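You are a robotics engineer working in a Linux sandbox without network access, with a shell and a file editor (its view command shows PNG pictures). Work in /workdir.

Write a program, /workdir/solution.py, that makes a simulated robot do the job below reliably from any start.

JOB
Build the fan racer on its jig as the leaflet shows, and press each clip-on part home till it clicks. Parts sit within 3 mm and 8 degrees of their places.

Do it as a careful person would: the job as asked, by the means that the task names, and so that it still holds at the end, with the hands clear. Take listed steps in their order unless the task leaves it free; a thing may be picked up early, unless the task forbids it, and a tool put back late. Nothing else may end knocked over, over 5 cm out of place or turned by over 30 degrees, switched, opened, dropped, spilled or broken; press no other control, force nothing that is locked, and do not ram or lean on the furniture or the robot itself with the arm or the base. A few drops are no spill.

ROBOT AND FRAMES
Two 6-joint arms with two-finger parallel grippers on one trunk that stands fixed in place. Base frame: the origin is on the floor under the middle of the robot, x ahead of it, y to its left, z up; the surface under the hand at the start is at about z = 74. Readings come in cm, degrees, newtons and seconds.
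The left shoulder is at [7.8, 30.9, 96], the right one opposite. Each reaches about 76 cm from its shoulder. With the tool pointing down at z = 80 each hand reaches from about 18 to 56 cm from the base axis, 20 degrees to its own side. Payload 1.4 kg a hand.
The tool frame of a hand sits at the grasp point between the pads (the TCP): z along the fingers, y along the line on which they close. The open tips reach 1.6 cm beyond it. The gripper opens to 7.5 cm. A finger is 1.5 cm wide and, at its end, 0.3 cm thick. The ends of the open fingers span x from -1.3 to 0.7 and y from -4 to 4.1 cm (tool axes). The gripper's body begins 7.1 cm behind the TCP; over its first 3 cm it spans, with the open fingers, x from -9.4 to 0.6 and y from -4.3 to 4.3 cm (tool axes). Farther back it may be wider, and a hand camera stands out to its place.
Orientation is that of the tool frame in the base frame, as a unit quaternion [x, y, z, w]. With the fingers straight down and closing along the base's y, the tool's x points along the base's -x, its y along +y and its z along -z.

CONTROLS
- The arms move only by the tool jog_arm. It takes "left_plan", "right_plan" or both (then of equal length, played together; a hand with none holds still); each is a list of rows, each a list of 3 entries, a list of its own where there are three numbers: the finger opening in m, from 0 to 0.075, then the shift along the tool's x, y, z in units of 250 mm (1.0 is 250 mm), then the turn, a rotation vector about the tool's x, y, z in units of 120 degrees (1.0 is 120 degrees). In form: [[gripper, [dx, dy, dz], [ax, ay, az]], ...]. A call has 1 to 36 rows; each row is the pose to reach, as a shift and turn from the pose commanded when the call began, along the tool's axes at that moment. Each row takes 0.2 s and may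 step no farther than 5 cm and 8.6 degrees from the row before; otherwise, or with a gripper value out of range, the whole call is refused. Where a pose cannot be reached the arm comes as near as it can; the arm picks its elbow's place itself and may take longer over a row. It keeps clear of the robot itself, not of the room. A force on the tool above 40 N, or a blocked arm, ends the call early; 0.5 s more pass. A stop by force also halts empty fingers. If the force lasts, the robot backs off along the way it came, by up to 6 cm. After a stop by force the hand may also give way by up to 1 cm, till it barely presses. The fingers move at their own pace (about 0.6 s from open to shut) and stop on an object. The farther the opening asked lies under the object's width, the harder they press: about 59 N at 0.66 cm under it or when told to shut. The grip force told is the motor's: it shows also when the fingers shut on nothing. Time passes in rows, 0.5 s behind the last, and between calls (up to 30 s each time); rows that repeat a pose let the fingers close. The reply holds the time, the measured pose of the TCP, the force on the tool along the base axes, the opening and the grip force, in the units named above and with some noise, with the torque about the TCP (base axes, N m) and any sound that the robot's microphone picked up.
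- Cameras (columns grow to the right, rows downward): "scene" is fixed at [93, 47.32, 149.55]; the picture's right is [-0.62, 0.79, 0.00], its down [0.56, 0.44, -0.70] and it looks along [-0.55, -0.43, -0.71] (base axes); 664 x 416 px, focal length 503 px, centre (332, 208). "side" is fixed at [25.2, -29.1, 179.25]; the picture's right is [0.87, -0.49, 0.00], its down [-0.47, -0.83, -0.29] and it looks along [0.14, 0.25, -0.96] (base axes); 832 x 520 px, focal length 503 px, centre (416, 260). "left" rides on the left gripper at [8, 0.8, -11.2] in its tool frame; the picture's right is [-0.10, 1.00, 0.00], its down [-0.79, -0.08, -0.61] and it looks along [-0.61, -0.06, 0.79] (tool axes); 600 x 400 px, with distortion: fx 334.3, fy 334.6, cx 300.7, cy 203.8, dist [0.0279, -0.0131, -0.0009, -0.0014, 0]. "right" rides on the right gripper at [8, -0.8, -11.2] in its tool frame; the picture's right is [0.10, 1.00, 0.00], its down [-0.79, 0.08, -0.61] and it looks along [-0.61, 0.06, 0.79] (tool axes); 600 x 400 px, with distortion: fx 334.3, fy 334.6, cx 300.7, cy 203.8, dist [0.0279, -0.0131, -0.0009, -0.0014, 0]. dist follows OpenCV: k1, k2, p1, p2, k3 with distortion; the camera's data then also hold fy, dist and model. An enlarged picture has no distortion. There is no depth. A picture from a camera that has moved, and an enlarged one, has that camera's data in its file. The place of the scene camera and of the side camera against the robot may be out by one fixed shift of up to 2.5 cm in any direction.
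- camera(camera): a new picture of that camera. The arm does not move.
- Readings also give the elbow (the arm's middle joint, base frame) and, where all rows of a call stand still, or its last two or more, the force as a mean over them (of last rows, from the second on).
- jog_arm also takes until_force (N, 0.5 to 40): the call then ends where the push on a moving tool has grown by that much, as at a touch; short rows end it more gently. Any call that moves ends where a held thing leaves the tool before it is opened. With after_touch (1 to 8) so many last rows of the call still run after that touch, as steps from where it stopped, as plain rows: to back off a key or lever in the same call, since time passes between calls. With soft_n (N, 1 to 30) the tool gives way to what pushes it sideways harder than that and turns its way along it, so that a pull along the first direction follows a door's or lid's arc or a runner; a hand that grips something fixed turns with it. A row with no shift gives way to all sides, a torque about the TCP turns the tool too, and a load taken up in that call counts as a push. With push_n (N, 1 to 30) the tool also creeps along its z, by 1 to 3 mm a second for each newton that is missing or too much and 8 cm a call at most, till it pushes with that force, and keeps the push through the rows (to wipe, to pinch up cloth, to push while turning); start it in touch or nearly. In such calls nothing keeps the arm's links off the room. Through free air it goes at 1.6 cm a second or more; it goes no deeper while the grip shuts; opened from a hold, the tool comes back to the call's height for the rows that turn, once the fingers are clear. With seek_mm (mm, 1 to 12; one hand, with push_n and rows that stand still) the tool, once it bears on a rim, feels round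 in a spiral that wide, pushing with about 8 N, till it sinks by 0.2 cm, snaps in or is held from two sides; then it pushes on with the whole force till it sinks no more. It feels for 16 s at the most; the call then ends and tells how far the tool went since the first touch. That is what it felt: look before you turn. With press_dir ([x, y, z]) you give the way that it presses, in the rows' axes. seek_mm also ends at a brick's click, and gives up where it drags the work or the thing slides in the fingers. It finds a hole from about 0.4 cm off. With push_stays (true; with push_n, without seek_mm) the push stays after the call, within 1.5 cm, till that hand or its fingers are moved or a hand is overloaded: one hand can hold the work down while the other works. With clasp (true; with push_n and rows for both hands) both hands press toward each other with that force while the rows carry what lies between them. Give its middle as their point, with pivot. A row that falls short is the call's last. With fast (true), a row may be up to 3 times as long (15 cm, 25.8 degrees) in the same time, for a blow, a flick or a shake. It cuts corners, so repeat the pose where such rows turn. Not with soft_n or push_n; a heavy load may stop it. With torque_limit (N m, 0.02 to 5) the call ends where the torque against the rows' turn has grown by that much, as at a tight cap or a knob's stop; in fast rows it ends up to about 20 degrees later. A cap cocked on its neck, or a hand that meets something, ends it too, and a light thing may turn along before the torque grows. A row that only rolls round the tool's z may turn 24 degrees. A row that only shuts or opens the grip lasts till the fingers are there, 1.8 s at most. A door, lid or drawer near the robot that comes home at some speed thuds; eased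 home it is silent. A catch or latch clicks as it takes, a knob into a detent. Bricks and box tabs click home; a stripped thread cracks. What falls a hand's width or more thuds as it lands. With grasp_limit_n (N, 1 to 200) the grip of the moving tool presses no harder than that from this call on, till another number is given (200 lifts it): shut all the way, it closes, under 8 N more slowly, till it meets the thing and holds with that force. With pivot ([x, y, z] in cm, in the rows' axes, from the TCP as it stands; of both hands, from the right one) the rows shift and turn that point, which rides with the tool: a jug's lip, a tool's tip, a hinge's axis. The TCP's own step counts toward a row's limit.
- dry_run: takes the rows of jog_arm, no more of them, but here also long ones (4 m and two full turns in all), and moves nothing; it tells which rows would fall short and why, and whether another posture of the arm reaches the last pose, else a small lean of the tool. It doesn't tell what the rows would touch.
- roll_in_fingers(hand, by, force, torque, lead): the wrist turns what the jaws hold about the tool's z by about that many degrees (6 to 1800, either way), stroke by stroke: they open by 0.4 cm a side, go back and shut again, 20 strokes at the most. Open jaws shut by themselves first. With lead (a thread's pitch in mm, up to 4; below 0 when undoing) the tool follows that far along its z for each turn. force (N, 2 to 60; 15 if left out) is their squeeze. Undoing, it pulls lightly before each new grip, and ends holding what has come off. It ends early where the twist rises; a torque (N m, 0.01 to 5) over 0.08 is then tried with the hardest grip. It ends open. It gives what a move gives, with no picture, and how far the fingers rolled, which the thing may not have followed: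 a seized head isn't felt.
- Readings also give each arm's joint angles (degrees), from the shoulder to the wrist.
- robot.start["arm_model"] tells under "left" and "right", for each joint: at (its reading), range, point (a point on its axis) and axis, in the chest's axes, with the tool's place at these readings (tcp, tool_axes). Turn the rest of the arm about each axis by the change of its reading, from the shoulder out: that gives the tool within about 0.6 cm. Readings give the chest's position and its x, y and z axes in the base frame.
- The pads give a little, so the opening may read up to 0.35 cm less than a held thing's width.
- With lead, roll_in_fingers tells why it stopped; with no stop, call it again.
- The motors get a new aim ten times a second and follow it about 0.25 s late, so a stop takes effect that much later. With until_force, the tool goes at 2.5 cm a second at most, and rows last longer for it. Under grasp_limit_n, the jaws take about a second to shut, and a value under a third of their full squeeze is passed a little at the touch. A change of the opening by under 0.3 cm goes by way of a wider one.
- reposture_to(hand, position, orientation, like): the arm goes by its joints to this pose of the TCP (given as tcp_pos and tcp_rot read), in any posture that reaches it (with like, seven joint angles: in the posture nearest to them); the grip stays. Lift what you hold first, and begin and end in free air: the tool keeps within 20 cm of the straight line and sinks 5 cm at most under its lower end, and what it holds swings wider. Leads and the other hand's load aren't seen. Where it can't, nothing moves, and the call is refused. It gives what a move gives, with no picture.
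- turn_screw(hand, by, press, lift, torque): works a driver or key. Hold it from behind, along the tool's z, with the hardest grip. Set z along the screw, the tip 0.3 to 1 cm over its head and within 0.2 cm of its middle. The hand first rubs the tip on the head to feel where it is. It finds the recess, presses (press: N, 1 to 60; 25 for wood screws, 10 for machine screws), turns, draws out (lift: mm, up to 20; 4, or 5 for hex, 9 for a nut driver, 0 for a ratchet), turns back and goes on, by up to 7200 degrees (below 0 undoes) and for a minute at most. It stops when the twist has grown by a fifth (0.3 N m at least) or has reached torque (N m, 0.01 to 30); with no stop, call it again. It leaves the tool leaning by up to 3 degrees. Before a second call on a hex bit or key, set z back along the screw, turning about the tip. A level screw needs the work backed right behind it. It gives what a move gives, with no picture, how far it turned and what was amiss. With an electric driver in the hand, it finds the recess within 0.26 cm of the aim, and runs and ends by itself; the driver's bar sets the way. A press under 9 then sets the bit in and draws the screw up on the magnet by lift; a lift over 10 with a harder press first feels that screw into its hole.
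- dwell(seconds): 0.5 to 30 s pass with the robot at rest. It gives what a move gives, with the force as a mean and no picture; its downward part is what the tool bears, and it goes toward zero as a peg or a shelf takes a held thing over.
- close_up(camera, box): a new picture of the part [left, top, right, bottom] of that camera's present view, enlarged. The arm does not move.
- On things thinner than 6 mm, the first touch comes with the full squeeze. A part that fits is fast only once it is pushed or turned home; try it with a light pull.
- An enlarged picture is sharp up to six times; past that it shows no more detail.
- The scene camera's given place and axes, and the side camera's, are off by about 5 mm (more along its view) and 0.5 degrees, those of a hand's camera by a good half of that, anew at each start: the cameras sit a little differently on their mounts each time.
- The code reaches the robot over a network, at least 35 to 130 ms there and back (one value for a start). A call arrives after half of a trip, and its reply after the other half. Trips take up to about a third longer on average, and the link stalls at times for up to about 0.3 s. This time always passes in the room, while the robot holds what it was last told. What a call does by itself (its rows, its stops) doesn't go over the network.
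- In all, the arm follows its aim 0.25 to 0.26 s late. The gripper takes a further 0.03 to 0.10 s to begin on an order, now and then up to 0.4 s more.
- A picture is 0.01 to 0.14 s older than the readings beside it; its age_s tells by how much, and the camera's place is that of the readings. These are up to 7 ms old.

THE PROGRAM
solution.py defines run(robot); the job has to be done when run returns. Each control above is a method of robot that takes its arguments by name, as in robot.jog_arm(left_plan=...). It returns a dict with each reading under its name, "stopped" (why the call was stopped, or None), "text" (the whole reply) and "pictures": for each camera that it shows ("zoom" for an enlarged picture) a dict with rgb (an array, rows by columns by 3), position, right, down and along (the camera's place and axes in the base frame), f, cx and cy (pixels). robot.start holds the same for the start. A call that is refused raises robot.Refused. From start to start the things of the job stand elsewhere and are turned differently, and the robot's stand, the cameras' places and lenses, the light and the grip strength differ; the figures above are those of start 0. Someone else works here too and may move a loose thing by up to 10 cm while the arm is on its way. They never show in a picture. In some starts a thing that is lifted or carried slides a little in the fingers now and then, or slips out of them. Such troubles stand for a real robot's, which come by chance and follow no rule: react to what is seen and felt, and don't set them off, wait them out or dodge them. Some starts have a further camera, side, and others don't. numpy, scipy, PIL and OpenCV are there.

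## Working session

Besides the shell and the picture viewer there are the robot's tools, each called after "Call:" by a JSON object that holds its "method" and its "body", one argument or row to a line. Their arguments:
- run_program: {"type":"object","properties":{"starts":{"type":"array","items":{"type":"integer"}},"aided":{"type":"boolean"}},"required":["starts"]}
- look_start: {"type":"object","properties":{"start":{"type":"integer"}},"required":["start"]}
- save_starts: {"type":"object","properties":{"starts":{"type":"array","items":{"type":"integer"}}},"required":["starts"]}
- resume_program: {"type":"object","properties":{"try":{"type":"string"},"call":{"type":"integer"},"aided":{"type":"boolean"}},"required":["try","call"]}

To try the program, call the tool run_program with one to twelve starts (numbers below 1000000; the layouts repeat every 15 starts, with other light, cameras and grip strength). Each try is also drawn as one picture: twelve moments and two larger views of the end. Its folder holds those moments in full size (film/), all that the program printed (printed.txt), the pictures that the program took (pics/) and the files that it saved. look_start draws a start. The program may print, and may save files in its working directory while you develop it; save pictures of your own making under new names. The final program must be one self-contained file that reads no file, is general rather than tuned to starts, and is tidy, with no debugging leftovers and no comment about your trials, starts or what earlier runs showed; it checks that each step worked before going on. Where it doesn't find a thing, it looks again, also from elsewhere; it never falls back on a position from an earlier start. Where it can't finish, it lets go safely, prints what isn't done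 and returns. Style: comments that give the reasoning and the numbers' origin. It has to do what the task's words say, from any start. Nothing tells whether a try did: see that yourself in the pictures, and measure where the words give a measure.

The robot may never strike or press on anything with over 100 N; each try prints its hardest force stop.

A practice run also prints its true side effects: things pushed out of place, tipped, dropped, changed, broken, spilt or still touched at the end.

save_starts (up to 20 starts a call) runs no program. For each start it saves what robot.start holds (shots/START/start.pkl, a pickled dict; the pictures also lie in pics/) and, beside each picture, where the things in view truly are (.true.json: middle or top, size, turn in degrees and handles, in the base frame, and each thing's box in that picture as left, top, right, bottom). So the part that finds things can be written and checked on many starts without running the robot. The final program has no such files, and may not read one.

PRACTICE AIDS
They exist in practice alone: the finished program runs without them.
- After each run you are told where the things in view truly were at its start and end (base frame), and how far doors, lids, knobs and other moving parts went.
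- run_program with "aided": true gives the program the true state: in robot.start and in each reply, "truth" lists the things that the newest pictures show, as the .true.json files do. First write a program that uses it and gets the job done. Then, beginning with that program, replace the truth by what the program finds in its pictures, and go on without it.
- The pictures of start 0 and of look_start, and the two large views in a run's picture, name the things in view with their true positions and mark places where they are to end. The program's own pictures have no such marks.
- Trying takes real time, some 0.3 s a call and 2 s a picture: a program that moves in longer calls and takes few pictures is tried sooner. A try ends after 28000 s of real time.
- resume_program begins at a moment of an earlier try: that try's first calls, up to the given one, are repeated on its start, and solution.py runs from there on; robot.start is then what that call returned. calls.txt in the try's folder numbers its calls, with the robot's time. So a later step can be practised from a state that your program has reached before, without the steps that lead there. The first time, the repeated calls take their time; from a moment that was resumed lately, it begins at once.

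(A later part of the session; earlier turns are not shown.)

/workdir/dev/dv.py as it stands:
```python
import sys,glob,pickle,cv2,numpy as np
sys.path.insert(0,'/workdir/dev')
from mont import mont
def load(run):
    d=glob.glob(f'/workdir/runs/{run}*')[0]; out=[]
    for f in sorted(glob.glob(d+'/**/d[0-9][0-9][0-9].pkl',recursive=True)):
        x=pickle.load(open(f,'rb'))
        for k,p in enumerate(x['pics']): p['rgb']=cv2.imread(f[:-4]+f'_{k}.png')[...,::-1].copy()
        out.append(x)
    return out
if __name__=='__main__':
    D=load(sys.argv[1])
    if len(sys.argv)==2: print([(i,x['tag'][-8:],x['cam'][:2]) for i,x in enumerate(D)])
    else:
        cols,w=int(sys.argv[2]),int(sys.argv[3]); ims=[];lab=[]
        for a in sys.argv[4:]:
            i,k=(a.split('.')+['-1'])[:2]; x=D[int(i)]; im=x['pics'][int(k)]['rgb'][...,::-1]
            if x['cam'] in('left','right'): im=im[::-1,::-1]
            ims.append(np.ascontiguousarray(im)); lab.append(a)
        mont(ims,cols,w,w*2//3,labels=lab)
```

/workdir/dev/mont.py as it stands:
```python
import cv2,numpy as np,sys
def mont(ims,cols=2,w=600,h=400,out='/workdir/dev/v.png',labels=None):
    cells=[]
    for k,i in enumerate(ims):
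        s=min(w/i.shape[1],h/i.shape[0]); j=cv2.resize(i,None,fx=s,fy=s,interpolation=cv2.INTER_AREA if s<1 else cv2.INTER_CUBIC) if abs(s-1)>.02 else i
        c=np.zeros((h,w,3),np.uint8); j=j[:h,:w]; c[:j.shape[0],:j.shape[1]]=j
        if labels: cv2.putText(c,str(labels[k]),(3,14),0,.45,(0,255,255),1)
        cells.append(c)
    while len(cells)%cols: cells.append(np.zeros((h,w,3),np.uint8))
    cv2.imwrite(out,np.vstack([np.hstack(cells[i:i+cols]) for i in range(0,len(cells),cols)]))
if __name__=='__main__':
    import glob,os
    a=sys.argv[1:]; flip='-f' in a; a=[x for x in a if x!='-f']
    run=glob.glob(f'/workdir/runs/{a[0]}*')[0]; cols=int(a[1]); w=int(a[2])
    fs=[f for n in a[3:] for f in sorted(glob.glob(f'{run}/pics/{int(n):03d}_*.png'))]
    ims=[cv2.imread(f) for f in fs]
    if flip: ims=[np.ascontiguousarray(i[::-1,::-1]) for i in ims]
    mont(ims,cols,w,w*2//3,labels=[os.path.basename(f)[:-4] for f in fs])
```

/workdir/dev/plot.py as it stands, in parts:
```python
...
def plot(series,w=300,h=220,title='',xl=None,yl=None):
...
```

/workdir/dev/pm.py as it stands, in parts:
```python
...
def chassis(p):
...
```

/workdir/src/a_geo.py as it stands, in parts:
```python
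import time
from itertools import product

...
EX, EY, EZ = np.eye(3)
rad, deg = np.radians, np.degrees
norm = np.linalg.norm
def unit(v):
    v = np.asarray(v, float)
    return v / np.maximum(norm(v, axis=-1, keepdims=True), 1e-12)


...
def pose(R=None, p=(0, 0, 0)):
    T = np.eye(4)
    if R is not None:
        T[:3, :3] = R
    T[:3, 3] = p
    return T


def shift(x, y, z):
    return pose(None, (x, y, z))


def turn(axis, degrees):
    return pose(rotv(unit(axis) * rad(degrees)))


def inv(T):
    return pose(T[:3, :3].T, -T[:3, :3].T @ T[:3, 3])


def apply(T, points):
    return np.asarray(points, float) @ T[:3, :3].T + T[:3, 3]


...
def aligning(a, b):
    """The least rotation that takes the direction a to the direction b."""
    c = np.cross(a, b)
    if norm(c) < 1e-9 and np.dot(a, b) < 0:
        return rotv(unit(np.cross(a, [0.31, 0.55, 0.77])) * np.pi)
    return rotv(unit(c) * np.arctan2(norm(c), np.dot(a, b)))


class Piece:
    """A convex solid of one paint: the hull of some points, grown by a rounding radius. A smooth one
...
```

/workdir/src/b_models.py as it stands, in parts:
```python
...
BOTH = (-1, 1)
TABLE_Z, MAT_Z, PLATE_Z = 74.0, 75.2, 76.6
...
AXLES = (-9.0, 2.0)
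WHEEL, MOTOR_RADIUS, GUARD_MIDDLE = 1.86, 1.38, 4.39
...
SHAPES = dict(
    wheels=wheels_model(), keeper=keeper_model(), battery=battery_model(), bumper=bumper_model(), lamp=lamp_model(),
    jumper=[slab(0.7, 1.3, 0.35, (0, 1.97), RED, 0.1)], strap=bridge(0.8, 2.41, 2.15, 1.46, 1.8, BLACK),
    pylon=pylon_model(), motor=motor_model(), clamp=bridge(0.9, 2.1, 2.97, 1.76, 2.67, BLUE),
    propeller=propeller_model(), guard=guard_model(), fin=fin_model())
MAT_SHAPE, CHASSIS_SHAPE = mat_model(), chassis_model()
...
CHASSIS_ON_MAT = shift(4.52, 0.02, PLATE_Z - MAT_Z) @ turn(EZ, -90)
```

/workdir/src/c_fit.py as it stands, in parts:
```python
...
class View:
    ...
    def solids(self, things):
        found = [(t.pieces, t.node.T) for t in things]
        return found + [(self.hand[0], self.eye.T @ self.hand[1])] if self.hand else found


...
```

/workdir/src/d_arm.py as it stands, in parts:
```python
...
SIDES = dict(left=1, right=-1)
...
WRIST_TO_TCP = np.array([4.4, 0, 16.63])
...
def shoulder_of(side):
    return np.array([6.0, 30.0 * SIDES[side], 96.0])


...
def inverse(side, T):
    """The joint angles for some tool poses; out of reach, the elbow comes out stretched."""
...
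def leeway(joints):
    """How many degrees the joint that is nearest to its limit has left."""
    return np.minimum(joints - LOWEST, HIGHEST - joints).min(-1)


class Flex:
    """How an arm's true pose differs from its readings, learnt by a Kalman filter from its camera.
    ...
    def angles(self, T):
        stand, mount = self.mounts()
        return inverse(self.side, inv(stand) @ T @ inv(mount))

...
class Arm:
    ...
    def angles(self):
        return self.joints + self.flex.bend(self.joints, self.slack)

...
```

Call:
{"method": "run_program", "body": {
  "starts": [0,1]
}}

```text
start 0: the program ran to its end; ended at 108 s after 128 calls; force stops 0; side effects: none; picture: runs/011_start0/film.png
truly, at the start (base frame, cm): racer wheel set middle [35.4, 36.5, 76.6], turned 177.0 degrees; racer wheel set middle [43.2, 37.4, 76.6], turned 122.0 degrees; racer battery middle [46.4, 15.6, 76.0], turned -143.0 degrees; racer motor middle [60.5, -30.8, 76.6], turned -180.0 degrees; axle keeper middle [39.1, 5.2, 75.9], turned -171.0 degrees; axle keeper middle [36.0, 27.9, 75.9], turned 4.0 degrees; bumper middle [63.0, 11.9, 76.2], turned 43.0 degrees; marker lamp middle [47.9, 0.7, 76.1], turned 125.0 degrees; marker lamp middle [46.2, 20.2, 76.1], turned -173.0 degrees; battery strap middle [35.7, 17.7, 76.3], turned -119.0 degrees; power jumper middle [49.7, 4.2, 76.2], turned -106.0 degrees; motor pylon middle [69.1, -25.8, 76.0], turned 158.0 degrees; motor clamp middle [49.6, -37.7, 76.1], turned 34.0 degrees; pink propeller middle [51.2, -30.0, 76.7], turned -90.0 degrees; fan guard middle [50.0, -22.0, 79.4], turned -90.0 degrees; tail fin middle [40.3, -45.3, 74.5], turned 179.0 degrees
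truly, at the end (base frame, cm): racer wheel set middle [35.4, 36.5, 76.6], turned 177.0 degrees; racer wheel set middle [43.2, 37.4, 76.6], turned 122.0 degrees; racer battery middle [46.4, 15.6, 76.0], turned -143.0 degrees; racer motor middle [60.5, -30.8, 76.6], turned -180.0 degrees; axle keeper middle [39.1, 5.2, 75.9], turned -171.0 degrees; axle keeper middle [36.0, 27.9, 75.9], turned 4.0 degrees; bumper middle [63.0, 11.9, 76.2], turned 43.0 degrees; marker lamp middle [47.9, 0.7, 76.1], turned 125.0 degrees; marker lamp middle [46.2, 20.2, 76.1], turned -173.0 degrees; battery strap middle [35.7, 17.7, 76.3], turned -119.0 degrees; power jumper middle [49.7, 4.2, 76.2], turned -106.0 degrees; motor pylon middle [69.1, -25.8, 76.0], turned 158.0 degrees; motor clamp middle [49.6, -37.7, 76.1], turned 34.0 degrees; pink propeller middle [51.2, -30.0, 76.7], turned -90.0 degrees; fan guard middle [50.0, -22.0, 79.4], turned -90.0 degrees; tail fin middle [40.3, -45.3, 74.5], turned 179.0 degrees
107.9

start 1: the program ran to its end; ended at 106 s after 131 calls; force stops 0; side effects: none; picture: runs/011_start1/film.png
truly, at the start (base frame, cm): racer wheel set middle [37.9, 36.6, 75.9], turned 161.0 degrees; racer wheel set middle [34.7, 22.1, 77.1], turned 153.0 degrees; racer battery middle [32.4, -26.0, 76.0], turned 73.0 degrees; racer motor middle [55.5, -35.8, 76.6], turned -180.0 degrees; axle keeper middle [57.1, 3.3, 75.9], turned -67.0 degrees; axle keeper middle [28.4, 13.3, 75.5], turned -147.0 degrees; bumper middle [42.7, 1.5, 76.2], turned 173.0 degrees; marker lamp middle [59.3, 26.4, 76.1], turned 23.0 degrees; marker lamp middle [32.7, -9.3, 76.1], turned -40.0 degrees; battery strap middle [34.8, -31.9, 76.3],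 turned 61.0 degrees; power jumper middle [59.9, -21.5, 76.2], turned 170.0 degrees; motor pylon middle [45.2, -44.0, 76.6], turned 49.0 degrees; motor clamp middle [51.2, -21.5, 76.7], turned -121.0 degrees; pink propeller middle [46.2, -35.0, 76.7], turned -90.0 degrees; fan guard middle [45.0, -27.0, 79.4], turned -90.0 degrees; tail fin middle [44.1, -16.7, 78.9], turned 106.0 degrees
truly, at the end (base frame, cm): racer wheel set middle [37.9, 36.6, 75.9], turned 161.0 degrees; racer wheel set middle [34.7, 22.1, 77.1], turned 153.0 degrees; racer battery middle [32.4, -26.0, 76.0], turned 73.0 degrees; racer motor middle [55.5, -35.8, 76.6], turned -180.0 degrees; axle keeper middle [57.1, 3.3, 75.9], turned -67.0 degrees; axle keeper middle [28.4, 13.3, 75.5], turned -147.0 degrees; bumper middle [42.7, 1.5, 76.2], turned 173.0 degrees; marker lamp middle [59.3, 26.4, 76.1], turned 23.0 degrees; marker lamp middle [32.7, -9.3, 76.1], turned -40.0 degrees; battery strap middle [34.8, -31.9, 76.3], turned 61.0 degrees; power jumper middle [59.9, -21.5, 76.2], turned 170.0 degrees; motor pylon middle [45.2, -44.0, 76.6], turned 49.0 degrees; motor clamp middle [51.2, -21.5, 76.7], turned -121.0 degrees; pink propeller middle [46.2, -35.0, 76.7], turned -90.0 degrees; fan guard middle [45.0, -27.0, 79.4], turned -90.0 degrees; tail fin middle [44.1, -16.7, 78.9], turned 106.0 degrees
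105.8
```

```bash
cd /workdir && cat > dev/t14.py <<'E'
exec(open('/workdir/dev/lib.py').read()); from plot import plot
ims=[]
for st in(0,1):
    L=pickle.load(open(glob.glob(f'/workdir/runs/011_start{st}/**/log.pkl',recursive=True)[0],'rb'))
    for tag in dict.fromkeys(l[0] for l in L):
        if tag=='r': continue
        C=np.array([l[1] for l in L if l[0]==tag]); M=np.array([l[2] for l in L if l[0]==tag]); n=np.arange(len(C))
        ims.append(plot([(n,M[:,k,3]-M[0,k,3]) for k in range(3)]+[(n,(C[:,:3,3]-C[0,:3,3])@np.ones(3)*.3)],400,250,tag+' xyz'))
        Q=inverse('left',M); ims.append(plot([(n,Q[:,k]-Q[0,k]) for k in range(6)],400,250,tag+' q'))
mont(ims,4,400,250)
E
python3 dev/t14.py
```

```text
(no output)
```

View /workdir/dev/v.png

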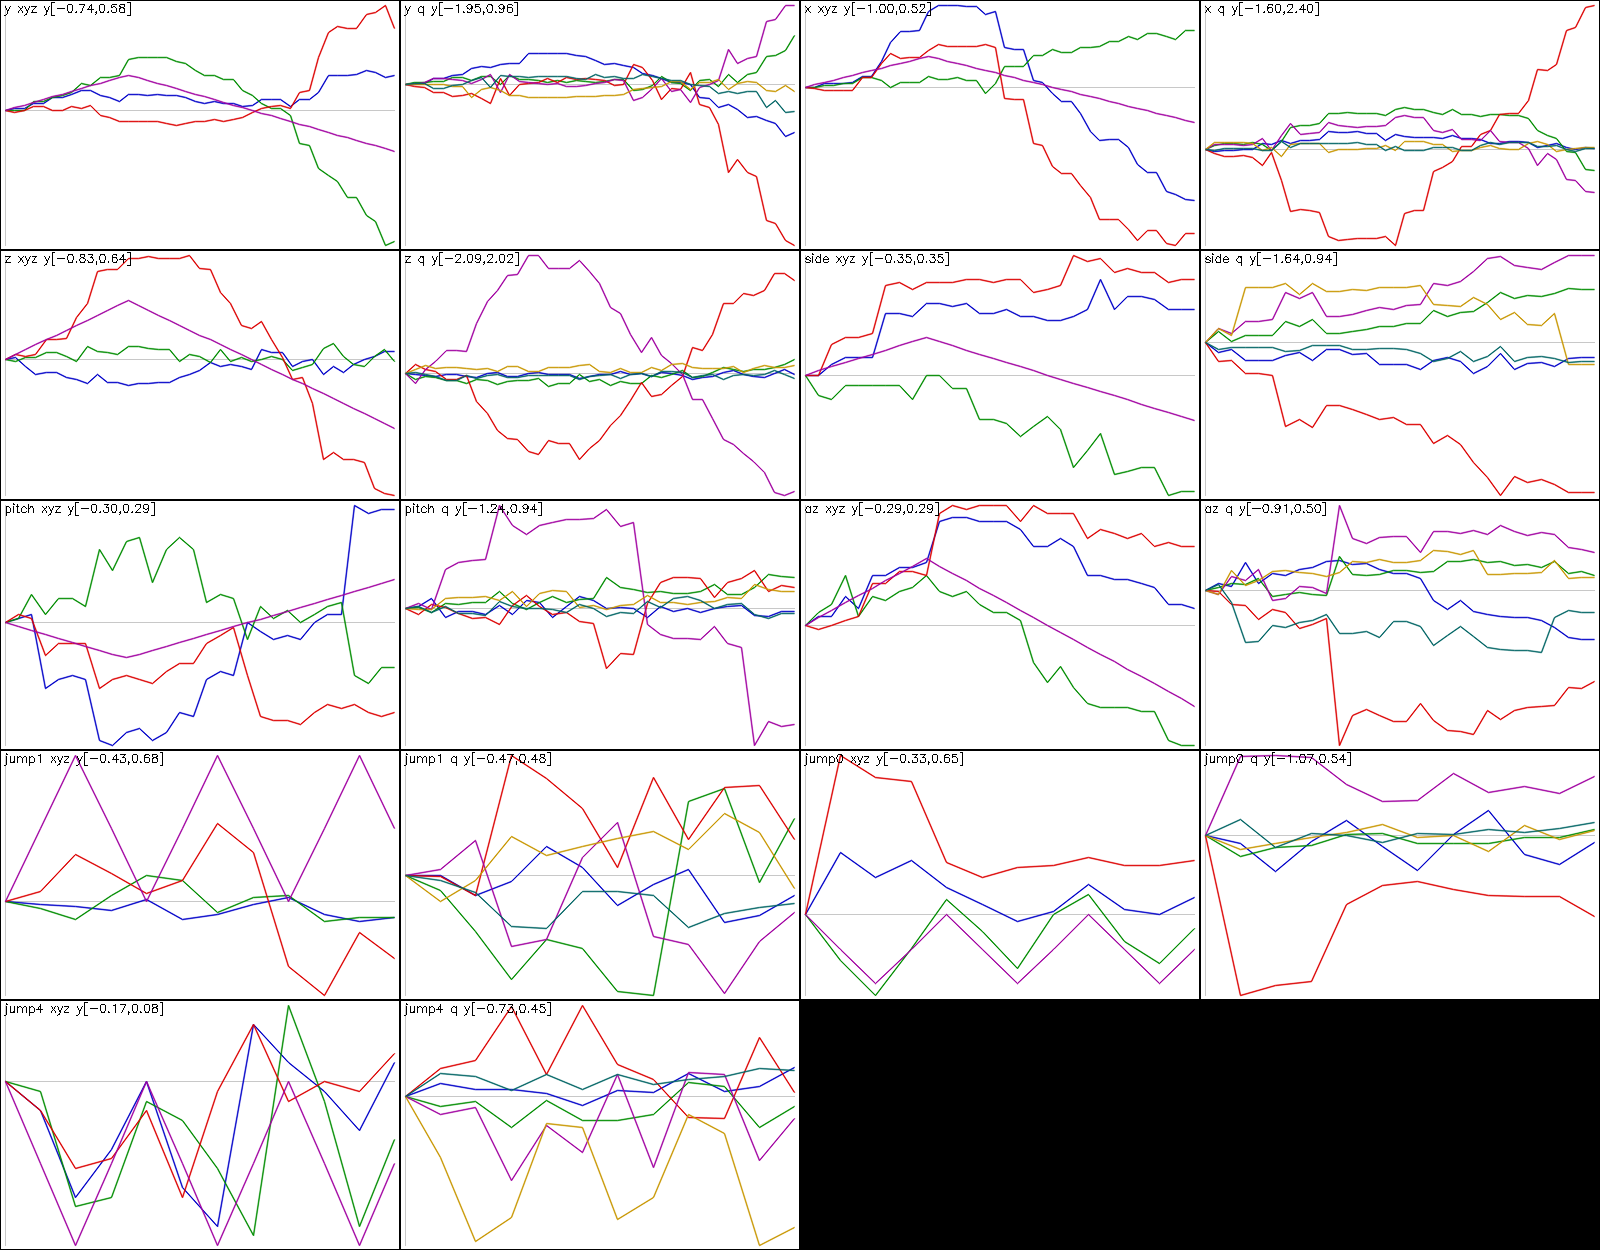

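```bash
cd /workdir
cat >> src/a_geo.py <<'E'


def skyline(pieces, T, xs, ys):
    """The height of the top of some pieces at the pose T over a grid; -inf beside them."""
    top = np.full((len(xs), len(ys)), -np.inf, np.float32)
    for piece in pieces:
        corners, normals = apply(T, piece.corners), piece.normals @ T[:3, :3].T
        rows, columns = (slice(*np.searchsorted(line, (c.min() - piece.rounding, c.max() + piece.rounding)))
                         for line, c in zip((xs, ys), corners.T))
        room = piece.levels + normals @ T[:3, 3] - xs[rows, None, None] * normals[:, 0] - ys[columns, None] * normals[:, 1]
        upward = normals[:, 2] > -1e-6
        heights = room / np.where(upward, np.maximum(normals[:, 2], 1e-6), normals[:, 2])
        high, low = heights[..., upward].min(-1), heights[..., ~upward].max(-1)
        top[rows, columns] = np.maximum(top[rows, columns], np.where(low <= high, high, -np.inf))
    return top


def corners_of(pieces):
    return np.vstack([p.corners + p.rounding * np.sign(p.corners - p.middle) for p in pieces])
E
cat >> src/b_models.py <<'E'
MOTOR_ON_MAT = shift(10.0, -30.37, MOTOR_RADIUS) @ turn(EZ, -90)
PROPELLER_ON_MAT = shift(0.5, -30.47, 1.0) @ turn(EZ, -90)
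GUARD_ON_MAT = shift(-0.48, -21.98, 0) @ turn(EZ, -90)

# A finger's sections from its tip back: z, the x of its slanting edge, and how far its inner and its
# outer face lie outside the opening. Its straight edge is at x = 0.6.
TIP = 1.6
FINGER = np.array([(TIP, -0.58, 0.01, 0.31), (-1.08, -3.0, 0.09, 0.78), (-5, -6.7, 0.45, 2.38), (-7.2, -9.4, 0.6, 2.9)])


def fingers_model(opening, paint, grown=0.0):
    r = 0.06
    sections = [[(x, opening / 2 + y, min(z, TIP - r)) for x in (back + r, 0.6 - r) for y in (inner + r, outer - r)]
                for z, back, inner, outer in FINGER]
    return [Piece(np.vstack(sections[k:k + 2]) * (1, s, 1), paint, r + grown, trust=k < 2, smooth=True) for s in BOTH for k in range(3)]
E
cat > src/e_plan.py <<'E'

# ---------------------------------------------------------------------------------------------
# Planning: where there is room for the gripper, and how a part gets from where it lies to its seat.
# ---------------------------------------------------------------------------------------------
def finger_points():
    """Points on the fingers' edges and outer faces at an opening of 0, and whether each lies on an outer face."""
    points = []
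    for depth in (0, 0.25, 0.5, 0.8, 1.1, 1.4, 1.8, 2.2, 2.7, 3.2, 3.8, 4.4, 5.1, 5.8, 6.6):
        back, inner, outer = (np.interp(depth, TIP - FINGER[:, 0], FINGER[:, k]) for k in (1, 2, 3))
        points += [(x, inner, TIP - depth, 0) for x in np.linspace(back, 0.6, 2 if depth else 4)]
        points += [(x, outer, TIP - depth, 1) for x in np.linspace(back, 0.6, 3 if depth else 4)]
    points = np.vstack([np.array(points) * (1, s, 1, 1) for s in BOTH])
    return points[:, :3], points[:, 3]


def bulk_points():
    """Points on the gripper's body, the wrist behind it, and the camera with its rod."""
    body = [(x, y, z) for x, y, z in product(np.linspace(-9.4, 0.7, 7), np.linspace(-4.8, 4.8, 7), (-6.9, -9, -11))
            if z > -7 or x in (-9.4, 0.7) or abs(y) > 4.7]
    wrist = [(4.5 * np.cos(a) - WRIST_TO_TCP[0], 4.5 * np.sin(a), z) for a in np.arange(10) * np.pi / 5 for z in (-14, -17, -21)]
    camera = [(8.3 + x, y, z - 11.5) for x, z in ((1.5, 0), (0, 1.5), (-1.5, 0), (0, -1.5)) for y in (-1.8, 0, 1.8)]
    return np.array(body + wrist + camera + [(x, 0, -11) for x in (2, 3.5, 5)])


FINGER_POINTS, OUTER = finger_points()
BULK_POINTS = bulk_points()


class Space:
    """The height of all things over the table, kept once for each of some margins around them."""
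    CELL, XS, YS = 0.1, np.arange(5, 90, 0.1), np.arange(-66, 66, 0.1)
    MARGINS = np.array([0, 0.1, 0.2, 0.3, 0.5, 0.9, 2.0])
    BEAM = (13.5, 90)       # the robot's own beam: the x of its front and the z of its top

    def __init__(self, solids, mat, leaflet):
        top = np.full((len(self.XS), len(self.YS)), TABLE_Z, np.float32)
        for pieces, T in solids:
            top = np.maximum(top, skyline(pieces, T, self.XS, self.YS))
        # The leaflet leans back by 1 in 2 from its foot. It stands somewhere along the mat, so all of that length is kept free.
        beside = np.abs(self.YS - mat[1, 3] - 4) < 36
        top[:, beside] = np.maximum(top[:, beside], TABLE_Z + 2 * (self.XS[:, None] - leaflet))
        top[self.XS < self.BEAM[0]] = self.BEAM[1]
        self.top, layers = top, [top]
        for last, margin in zip(self.MARGINS, self.MARGINS[1:]):
            size = 2 * round((margin - last) / self.CELL) + 1
            layers.append(cv2.dilate(layers[-1], cv2.getStructuringElement(cv2.MORPH_ELLIPSE, (size, size))) + np.float32(0.6 * (margin - last)))
        self.layers = np.array(layers).reshape(len(layers), -1)

    def cells(self, points):
        rows, columns = (np.clip((points[..., k] - line[0]) / self.CELL + 0.5, 0, len(line) - 1).astype(np.int32)
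                         for k, line in enumerate((self.XS, self.YS)))
        return rows * len(self.YS) + columns

    def clearance(self, points, layer):
        """How high the lowest of each set of points is over that layer."""
        return (points[..., 2] - self.layers[layer][self.cells(points)]).min(-1)

    def level(self, points, layers):
        """How many of these layers each set of points is above."""
        cells, left, count = self.cells(points), np.arange(len(points)), np.zeros(len(points), int)
        for layer in layers:
            left = left[(points[left, :, 2] > self.layers[layer][cells[left]]).all(-1)]
            count[left] += 1
        return count


def gripper_points(tools, widths, spare):
    """The points of the fingers, from where they hold to spare outside that, and of the bulk, at some tool poses."""
    tools = tools.astype(np.float32)
    fingers = np.tile(FINGER_POINTS.astype(np.float32), (len(tools), 1, 1))
    fingers[..., 1] += np.sign(FINGER_POINTS[:, 1]) * (np.reshape(widths, (-1, 1)) / 2 + spare * OUTER)
    return [p @ tools[:, :3, :3].swapaxes(1, 2) + tools[:, None, :3, 3] for p in (fingers, BULK_POINTS.astype(np.float32))]


def stance_costs(arm, space, tools, widths, spare, away):
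    """What speaks against each of some tool poses (inf where it can't be taken), and the margin that
    the fingers have there. The tool must also be able to stand off by away (in the world's axes)."""
    costs, room = np.full(len(tools), np.inf), np.zeros(len(tools))
    chosen = np.flatnonzero(tools[:, 2, 2] < 0)
    off = tools[chosen].copy()
    off[:, :3, 3] += np.broadcast_to(away, (len(tools), 3))[chosen]
    joints, joints_off = arm.flex.angles(tools[chosen]), arm.flex.angles(off)
    joints, joints_off = (j - arm.flex.values[:6] for j in (joints, joints_off))
    left = np.minimum(leeway(joints), leeway(joints_off) + 2)
    wrist = tools[chosen, :3, 3] - tools[chosen, :3, :3] @ WRIST_TO_TCP - shoulder_of(arm.side)
    fine = (left > 2) & (norm(wrist[:, :2], axis=1) > 18)
    chosen, left = chosen[fine], left[fine]
    # A leaning tool gives its camera a grazing view, and the pose may yet have to be corrected by some degrees.
    costs[chosen] = 1.5 * np.exp(-(left - 2) / 5) + 3 * (1 + tools[chosen, 2, 2]) + 4 * np.maximum(-tools[chosen, 2, 0] - 0.5, 0)
    for some in np.array_split(chosen, len(chosen) // 2000 + 1):
        fingers, bulk = gripper_points(tools[some], widths[some], spare)
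        level = space.level(fingers, range(5))
        costs[some] += np.array([np.inf, 7, 3.5, 1.5, 0.5, 0])[level] + np.array([np.inf, 4, 1, 0])[space.level(bulk, (4, 5, 6))]
        room[some] = space.MARGINS[level - 1]
    return costs, room


def pinch_grasps(pieces, frame, low, high, slack=0.035):
    """All grasps on the two faces of a part that lie at the heights low and high in some frame: for each
    the tool's pose in the part's frame, the middle of the pads' touch, the width, its weakness and its family."""
    cell, corners = 0.1, apply(frame, corners_of(pieces))
    us, vs = (np.arange(c.min() - 2.45, c.max() + 2.5, cell) for c in corners.T[:2])
    top, bottom = skyline(pieces, frame, us, vs), -skyline(pieces, np.diag([1, 1, -1, 1]) @ frame, us, vs)
    faces = ((np.abs(top - high) < slack) & (np.abs(bottom - low) < slack)).astype(np.float32)
    blocked = ((top > high + 0.07) | (bottom < low - 0.07)).astype(np.float32)
    grid = np.stack(np.meshgrid(us, vs, indexing="ij"), -1)
    offsets = np.stack(np.mgrid[-70:71, -70:71], -1) * cell
    total = lambda image, mask: cv2.filter2D(image, -1, mask.astype(np.float32), borderType=cv2.BORDER_CONSTANT)
    found = []
    for angle, flip in product(rad(np.arange(0, 360, 6)), BOTH):
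        z = np.array([np.cos(angle), np.sin(angle), 0])
        R = np.array([np.cross(flip * EZ, z), flip * EZ, z]).T
        x, depth = offsets @ R[:2, 0], -offsets @ z[:2]
        outline = lambda grown: (depth > -grown) & (x < 0.6 + grown) & (x > -0.58 - 0.9 * depth - 1.3 * grown)
        pad = (outline(-0.15) & (x > -0.9) & (depth < 2.6))[42:-42, 42:-42]
        count = total(faces, pad)
        good = (count > 3.5) & (total(blocked, outline(0.15)) + total(faces, outline(0) & (depth > 3.2)) < 0.5)
        for step in range(2, 9):
            rows, columns = (step * k for k in np.nonzero(good[::step, ::step]))
            if len(rows) <= 70:
                break
        count = count[rows, columns]
        u, v, squares = (total(faces * np.float32(g), pad)[rows, columns] / count for g in (grid[..., 0], grid[..., 1], (grid ** 2).sum(-1)))
        # A wide patch of touch keeps the part from turning between the pads, and a large one forgives a miss.
        weakness = 0.6 / np.sqrt(np.maximum(squares - u * u - v * v, 0.004)) + 0.4 / (cell * np.sqrt(count))
        for tip, middle, weak in zip(grid[rows, columns], zip(u, v), weakness):
            tool = pose(R, np.r_[tip, (low + high) / 2] - TIP * z)
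            if ((corners - tool[:3, 3]) @ z).min() > -6:        # nothing reaches the gripper's body
                found.append((inv(frame) @ tool, apply(inv(frame), (*middle, (low + high) / 2)), high - low, weak, angle + 7 * flip + 20 * high))
    return found


class Grasps:
    """The grasps of one kind of part, as arrays."""

    def __init__(self, kind):
        found = [grasp for pinch in KINDS[kind].pinches for grasp in pinch_grasps(SHAPES[kind], *pinch)]
        self.tool, self.touch, self.width, self.weakness, family = (np.array(column) for column in zip(*found))
        self.family = np.unique(family, return_inverse=True)[1]

    def best(self, costs, count):
        """The cheapest few grasps of each family, i.e. of each way to come at a pair of faces."""
        order = np.lexsort((costs, self.family))
        rank = np.arange(len(order)) - np.searchsorted(self.family[order], self.family[order])
        return order[(rank < count) & np.isfinite(costs[order])]


grasps_of = lru_cache(Grasps)
E
cat > src/b_parts.py <<'E'


def across(axis, low, high=None, slack=0.035):
    """A pair of faces to pinch: a frame whose z is the axis across them, and their heights in it."""
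    return pose(aligning(unit(axis), EZ)), low, -low if high is None else high, slack


def turns(axis, count):
    return np.array([turn(axis, 360 * k / count) for k in range(count)])


class Kind:
    """What is to be known about handling one kind of part.

    pinches: its pairs of faces; alike: the turns that leave it looking the same; lead: how far
    over its seat it first meets the car; presses: where a fingertip can press it home, if it clips on."""

    def __init__(self, pinches, alike=turns(EZ, 2), lead=0.8, presses=()):
        self.pinches, self.alike, self.lead, self.presses = pinches, alike, lead, np.array(presses, float)


AS_IT_IS = turns(EZ, 1)
KINDS = dict(
    wheels=Kind([across(EX, -WHEEL)], lead=0.75),
    keeper=Kind([across(EX, -1.395), across(EY, -1.4), across(EZ, 0, 1.49)], presses=[(0, 0, 1.49)]),
    battery=Kind([across(EX, -2.43, 2.44), across(EY, -1.32), across(EZ, 0, 1.68)], AS_IT_IS, 0.7),
    jumper=Kind([across(EX, -0.7), across(EY, -1.3), across(EZ, 0, 1.97)], presses=[(0, 0, 1.97)]),
    strap=Kind([across(EX, -0.8), across(EY, -2.41)], presses=[(0, 0, 2.15)]),
    bumper=Kind([across(EX, -1.2), across(EY, -2.89), across(EZ, 0, 1.25)], presses=[(0, 0, 1.25)]),
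    lamp=Kind([across(EX, -0.75, slack=0.05)], turns(EZ, 20), 0.75, [(0, 0, 1.78)]),
    pylon=Kind([across(EX, -2.26), across(EY, -2.1)], presses=[(0, 0, 3.0)]),
    motor=Kind([across(EX, -1.885), across(EY, -MOTOR_RADIUS)], AS_IT_IS, 1.0),
    clamp=Kind([across(EX, -0.9), across(EY, -2.1)], lead=0.95, presses=[(0, 0, 2.97)]),
    propeller=Kind([across(EX, -0.6)], turns(EZ, 3), 1.0, [(0, 0, 1.0)]),
    fin=Kind([across(EX, -1.06), across(EY, -0.1), across(EY, -0.8), across(EX, -0.9, 2.38)], AS_IT_IS, presses=[(1.3, 0, 7.25)]),
    guard=Kind([across(EX, -0.59)], AS_IT_IS, presses=[(0, 0, 8.36)]))

# The leaflet's steps in their order: each part with its seat on the chassis. The far lamp goes on before
# the near one, over which the fingers pass, and the fin before the guard, which would be in their way.
STEPS = [("wheels", shift(AXLES[0], 0, 0.6)), ("wheels", shift(AXLES[1], 0, 0.6)),
         ("keeper", shift(AXLES[0], 0, 0)), ("keeper", shift(AXLES[1], 0, 0)),
         ("battery", shift(-4.52, 0, 0)), ("jumper", shift(-0.7, 0, 0)), ("strap", shift(-4.5, 0, 0)),
         ("bumper", shift(-12.4, 0, 0)), ("lamp", shift(-12.4, 1.9, 1.25)), ("lamp", shift(-12.4, -1.9, 1.25)),
         ("pylon", shift(5.6, 0, 0)), ("motor", shift(5.6, 0, 3.0 + MOTOR_RADIUS)), ("clamp", shift(5.6, 0, 3.05)),
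         ("propeller", shift(8.1, 0, 3.0 + MOTOR_RADIUS) @ turn(EY, 90)),
         ("fin", shift(12.03, 0, 0)), ("guard", shift(10, 0, 0))]
E
sed -i 's/^from itertools import product/from functools import lru_cache\nfrom itertools import product/' src/a_geo.py
cat > dev/t15.py <<'E'
exec(open('/workdir/dev/lib.py').read())
class FakeArm:
    def __init__(s,side): s.side=side; s.flex=Flex(side)
arms=[FakeArm(s) for s in SIDES]
for k in KINDS:
    if k=='propeller': continue
    t=time.time(); g=grasps_of(k); print(k,len(g.tool),round(time.time()-t,2),{round(w,2):(int((g.width==w).sum()),round(g.weakness[g.width==w].min(),1)) for w in np.unique(g.width)})
for cx,cy in((50,0),(55,0),(55,5),(60,0),(60,-10)):
    M=shift(cx-4.52,cy,75.2); C=M@CHASSIS_ON_MAT; solids=[(MAT_SHAPE[:2]+MAT_SHAPE[4:],M),(CHASSIS_SHAPE,C)]; print(cx,cy)
    for k,S in STEPS:
        t=time.time(); sp=Space(solids,M,M[0,3]+19); t1=time.time()
        if k!='propeller':
          g=grasps_of(k); best=[]
          for a in arms:
            for al in KINDS[k].alike[:10]:
                tools=C@S@al@g.tool; c,room=stance_costs(a,sp,tools,g.width,.15,3*EZ); lever=norm(g.touch[:,:2],axis=1); c=c+g.weakness+.5*lever; i=c.argmin()
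                best.append((c[i],a.side,g.width[i],room[i],g.weakness[i],lever[i],deg(np.arccos(-tools[i,2,2])),apply(inv(C)@tools[i],[0,0,TIP]).round(1)))
          b=min(best,key=lambda b:b[0]); print('  %-8s cost %.1f %s w %.1f room %.1f weak %.1f lever %.1f tilt %.0f'%(k,*b[:7]),b[7])
        solids.append((SHAPES[k],C@S))
print(t1-t,time.time()-t1)
E
python3 dev/t15.py
```

```text
wheels 5412 1.06 {np.float64(3.72): (5412, np.float32(2.3))}
keeper 19670 2.8 {np.float64(1.49): (6024, np.float32(0.9)), np.float64(2.79): (6831, np.float32(1.0)), np.float64(2.8): (6815, np.float32(1.0))}
battery 20246 2.84 {np.float64(1.68): (6835, np.float32(1.0)), np.float64(2.64): (6984, np.float32(1.0)), np.float64(4.87): (6427, np.float32(1.4))}
jumper 20344 2.63 {np.float64(1.4): (7416, np.float32(1.0)), np.float64(1.97): (6904, np.float32(1.0)), np.float64(2.6): (6024, np.float32(1.2))}
strap 14060 1.95 {np.float64(1.6): (7182, np.float32(1.1)), np.float64(4.82): (6878, np.float32(1.1))}
bumper 17901 2.94 {np.float64(1.25): (5965, np.float32(1.0)), np.float64(2.4): (6747, np.float32(1.0)), np.float64(5.78): (5189, np.float32(1.7))}
lamp 7399 0.92 {np.float64(1.5): (7399, np.float32(2.3))}
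pylon 12909 2.03 {np.float64(4.2): (6485, np.float32(1.1)), np.float64(4.52): (6424, np.float32(1.0))}
motor 10840 1.99 {np.float64(2.76): (6426, np.float32(1.1)), np.float64(3.77): (4414, np.float32(1.5))}
clamp 13422 1.96 {np.float64(1.8): (6560, np.float32(1.1)), np.float64(4.2): (6862, np.float32(1.0))}
fin 19499 4.06 {np.float64(0.2): (5974, np.float32(1.0)), np.float64(1.6): (5080, np.float32(1.3)), np.float64(2.12): (3919, np.float32(1.6)), np.float64(3.28): (4526, np.float32(2.7))}
guard 7444 1.36 {np.float64(1.18): (7444, np.float32(1.0))}
50 0
  wheels   cost 4.4 left w 3.7 room 0.5 weak 2.8 lever 3.0 tilt 12 [-9.  -2.9  0.4]
  wheels   cost 4.4 right w 3.7 room 0.5 weak 2.8 lever 3.0 tilt 12 [ 2.  -2.9  0.4]
  keeper   cost 4.0 left w 2.8 room 0.2 weak 2.4 lever 0.1 tilt 6 [-9.  -0.2  0.9]
  keeper   cost 2.5 right w 2.8 room 0.3 weak 1.7 lever 0.3 tilt 18 [2.  0.3 0.4]
  battery  cost 2.8 left w 2.6 room 0.5 weak 2.4 lever 0.7 tilt 12 [-5.2  0.   1.1]
  jumper   cost 2.6 right w 2.6 room 0.3 weak 1.5 lever 0.0 tilt 18 [-0.8 -0.   0.4]
  strap    cost 2.0 left w 4.8 room 0.3 weak 1.4 lever 0.0 tilt 12 [-4.5 -0.   0.6]
  bumper   cost 2.4 left w 5.8 room 0.3 weak 1.7 lever 0.0 tilt 18 [-12.4   0.   -0.3]
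  lamp     cost 3.4 left w 1.5 room 0.5 weak 3.4 lever 0.0 tilt 0 [-12.2   1.8   1.6]
  lamp     cost 3.4 left w 1.5 room 0.5 weak 3.4 lever 0.0 tilt 0 [-12.5  -1.9   1.6]
  pylon    cost 1.7 right w 4.5 room 0.5 weak 1.6 lever 0.1 tilt 12 [ 5.6 -0.1  2. ]
  motor    cost 2.4 right w 3.8 room 0.5 weak 2.1 lever 0.4 tilt 12 [ 5.6 -0.5  4.9]
  clamp    cost 1.6 right w 4.2 room 0.5 weak 1.4 lever 0.2 tilt 12 [ 5.7 -0.   4.5]
  fin      cost 1.2 right w 0.2 room 0.5 weak 1.0 lever 0.2 tilt 12 [12.   0.   4.2]
  guard    cost 2.7 right w 1.2 room 0.5 weak 1.6 lever 1.6 tilt 24 [10.   2.   6.6]
55 0
  wheels   cost 4.4 left w 3.7 room 0.5 weak 2.8 lever 3.0 tilt 12 [-9.  -2.9  0.4]
  wheels   cost 4.5 right w 3.7 room 0.5 weak 2.8 lever 3.1 tilt 18 [ 2.  -2.9  0.4]
  keeper   cost 4.9 left w 2.8 room 0.3 weak 3.2 lever 1.3 tilt 0 [-10.7  -0.    0.4]
  keeper   cost 2.7 right w 2.8 room 0.3 weak 1.7 lever 0.2 tilt 24 [2.  0.3 0.4]
  battery  cost 3.6 left w 2.6 room 0.3 weak 2.0 lever 0.3 tilt 18 [-4.4  0.   1.1]
  jumper   cost 3.6 left w 2.6 room 0.3 weak 1.8 lever 0.0 tilt 36 [-0.4 -0.   0.8]
  strap    cost 2.5 left w 4.8 room 0.3 weak 1.4 lever 0.0 tilt 30 [-4.1  0.   0.6]
  bumper   cost 2.5 left w 5.8 room 0.3 weak 1.7 lever 0.0 tilt 12 [-12.    0.   -0.3]
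  lamp     cost 4.0 left w 1.5 room 0.3 weak 3.2 lever 0.0 tilt 12 [-11.9   1.9   1.6]
  lamp     cost 3.5 left w 1.5 room 0.5 weak 3.4 lever 0.0 tilt 0 [-12.2  -2.    1.6]
  pylon    cost 2.1 right w 4.5 room 0.5 weak 1.7 lever 0.1 tilt 24 [5.6 0.1 2.5]
  motor    cost 2.8 right w 3.8 room 0.5 weak 2.3 lever 0.5 tilt 24 [ 5.6 -0.5  4.9]
  clamp    cost 2.3 right w 4.2 room 0.5 weak 1.5 lever 0.0 tilt 24 [5.1 0.  4.9]
  fin      cost 1.4 right w 0.2 room 0.5 weak 1.0 lever 0.3 tilt 12 [11.7  0.   4.5]
  guard    cost 2.7 right w 1.2 room 0.5 weak 1.6 lever 1.6 tilt 24 [10.   2.   6.6]
55 5
  wheels   cost 4.4 left w 3.7 room 0.5 weak 2.8 lever 3.0 tilt 12 [-9.  -2.9  0.4]
  wheels   cost 4.5 left w 3.7 room 0.5 weak 2.8 lever 3.1 tilt 18 [ 2.  -2.9  0.4]
  keeper   cost 4.6 left w 2.8 room 0.3 weak 3.1 lever 1.3 tilt 6 [-10.7  -0.    0.4]
  keeper   cost 2.6 left w 2.8 room 0.3 weak 1.7 lever 0.2 tilt 24 [2.  0.3 0.4]
  battery  cost 2.9 left w 2.6 room 0.5 weak 2.1 lever 0.6 tilt 6 [-4.9  0.   1.1]
  jumper   cost 2.9 left w 2.6 room 0.3 weak 1.8 lever 0.1 tilt 30 [-0.6  0.   0.8]
  strap    cost 2.3 left w 4.8 room 0.5 weak 1.8 lever 0.1 tilt 18 [-4.1  0.   1.4]
  bumper   cost 2.3 left w 5.8 room 0.3 weak 1.7 lever 0.0 tilt 6 [-12.    0.   -0.3]
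  lamp     cost 3.8 left w 1.5 room 0.3 weak 3.2 lever 0.0 tilt 12 [-11.9   1.9   1.6]
  lamp     cost 3.4 left w 1.5 room 0.5 weak 3.4 lever 0.0 tilt 0 [-12.5  -1.9   1.6]
  pylon    cost 2.2 right w 4.5 room 0.5 weak 1.7 lever 0.2 tilt 30 [5.6 0.1 2.5]
  motor    cost 3.0 right w 3.8 room 0.5 weak 2.1 lever 0.7 tilt 30 [5.6 1.3 4.6]
  clamp    cost 3.1 right w 4.2 room 0.5 weak 1.5 lever 0.1 tilt 42 [5.1 0.  4.9]
  fin      cost 1.9 right w 0.2 room 0.5 weak 1.0 lever 0.3 tilt 12 [11.7  0.   4.5]
  guard    cost 3.1 right w 1.2 room 0.5 weak 1.6 lever 2.1 tilt 30 [10.   2.6  6.6]
60 0
  wheels   cost 4.6 left w 3.7 room 0.5 weak 2.7 lever 3.1 tilt 24 [-9.  -2.9  0.4]
  wheels   cost 4.7 right w 3.7 room 0.5 weak 2.7 lever 3.1 tilt 30 [ 2.  -3.1  0.1]
  keeper   cost 5.3 left w 2.8 room 0.2 weak 3.3 lever 0.0 tilt 30 [-9.   0.2  1.1]
  keeper   cost 3.9 right w 2.8 room 0.3 weak 2.0 lever 0.6 tilt 36 [2.  1.  0.7]
  battery  cost 7.7 left w 2.6 room 0.3 weak 1.7 lever 0.9 tilt 60 [-2.9  0.   1.1]
  jumper   cost 10.2 left w 1.4 room 0.0 weak 2.0 lever 0.1 tilt 36 [-0.7  0.3  1.2]
  strap    cost 4.2 left w 1.6 room 0.3 weak 2.2 lever 2.2 tilt 30 [-4.5 -2.4  0.6]
  bumper   cost 6.1 left w 2.4 room 0.1 weak 2.1 lever 0.5 tilt 24 [-12.4  -0.3   0.5]
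  lamp     cost 4.4 left w 1.5 room 0.5 weak 4.0 lever 0.0 tilt 30 [-12.3   2.1   1.9]
  lamp     cost 4.2 left w 1.5 room 0.5 weak 3.6 lever 0.0 tilt 30 [-11.9  -1.9   1.9]
  pylon    cost 2.4 right w 4.5 room 0.5 weak 1.5 lever 0.8 tilt 30 [ 5.6 -0.4  2.5]
  motor    cost 3.2 right w 3.8 room 0.5 weak 2.3 lever 0.8 tilt 30 [ 5.6 -0.8  4.6]
  clamp    cost 4.0 right w 4.2 room 0.5 weak 1.4 lever 0.1 tilt 60 [4.4 0.  5.5]
  fin      cost 3.4 right w 3.3 room 0.5 weak 2.7 lever 0.7 tilt 24 [12.8 -0.2  3.1]
  guard    cost 3.3 right w 1.2 room 0.5 weak 1.4 lever 1.9 tilt 36 [10.   2.6  6.6]
60 -10
  wheels   cost 4.7 right w 3.7 room 0.5 weak 2.7 lever 3.1 tilt 30 [-9.  -3.1  0.1]
  wheels   cost 4.5 right w 3.7 room 0.5 weak 2.8 lever 3.1 tilt 18 [ 2.  -2.9  0.4]
  keeper   cost 7.9 right w 2.8 room 0.1 weak 3.3 lever 0.1 tilt 36 [-9.   0.2  1.1]
  keeper   cost 2.7 right w 2.8 room 0.3 weak 1.7 lever 0.2 tilt 24 [2.  0.3 0.4]
  battery  cost 12.0 right w 4.9 room 0.0 weak 4.2 lever 0.6 tilt 30 [-4.5 -0.2  0.5]
  jumper   cost 7.8 right w 1.4 room 0.1 weak 3.3 lever 0.8 tilt 24 [-0.7 -0.5  1.6]
  strap    cost 4.2 right w 1.6 room 0.3 weak 2.2 lever 2.2 tilt 30 [-4.5 -2.4  0.6]
  bumper   cost 6.7 left w 2.4 room 0.1 weak 2.0 lever 0.5 tilt 36 [-12.4  -0.2   0.5]
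  lamp     cost 5.3 left w 1.5 room 0.3 weak 3.8 lever 0.0 tilt 36 [-12.3   2.1   1.9]
  lamp     cost 4.4 left w 1.5 room 0.5 weak 4.0 lever 0.0 tilt 30 [-12.3  -1.7   1.9]
  pylon    cost 2.1 right w 4.5 room 0.5 weak 1.7 lever 0.1 tilt 24 [5.6 0.1 2.5]
  motor    cost 2.8 right w 3.8 room 0.5 weak 2.3 lever 0.5 tilt 24 [ 5.6 -0.5  4.9]
  clamp    cost 4.2 right w 1.8 room 0.3 weak 2.3 lever 1.9 tilt 30 [5.6 3.1 4. ]
  fin      cost 3.4 right w 3.3 room 0.5 weak 2.7 lever 0.7 tilt 18 [12.8 -0.2  2.5]
  guard    cost 3.1 right w 1.2 room 0.5 weak 1.4 lever 2.5 tilt 30 [10.   3.2  6. ]
0.07495260238647461 0.016474246978759766
```

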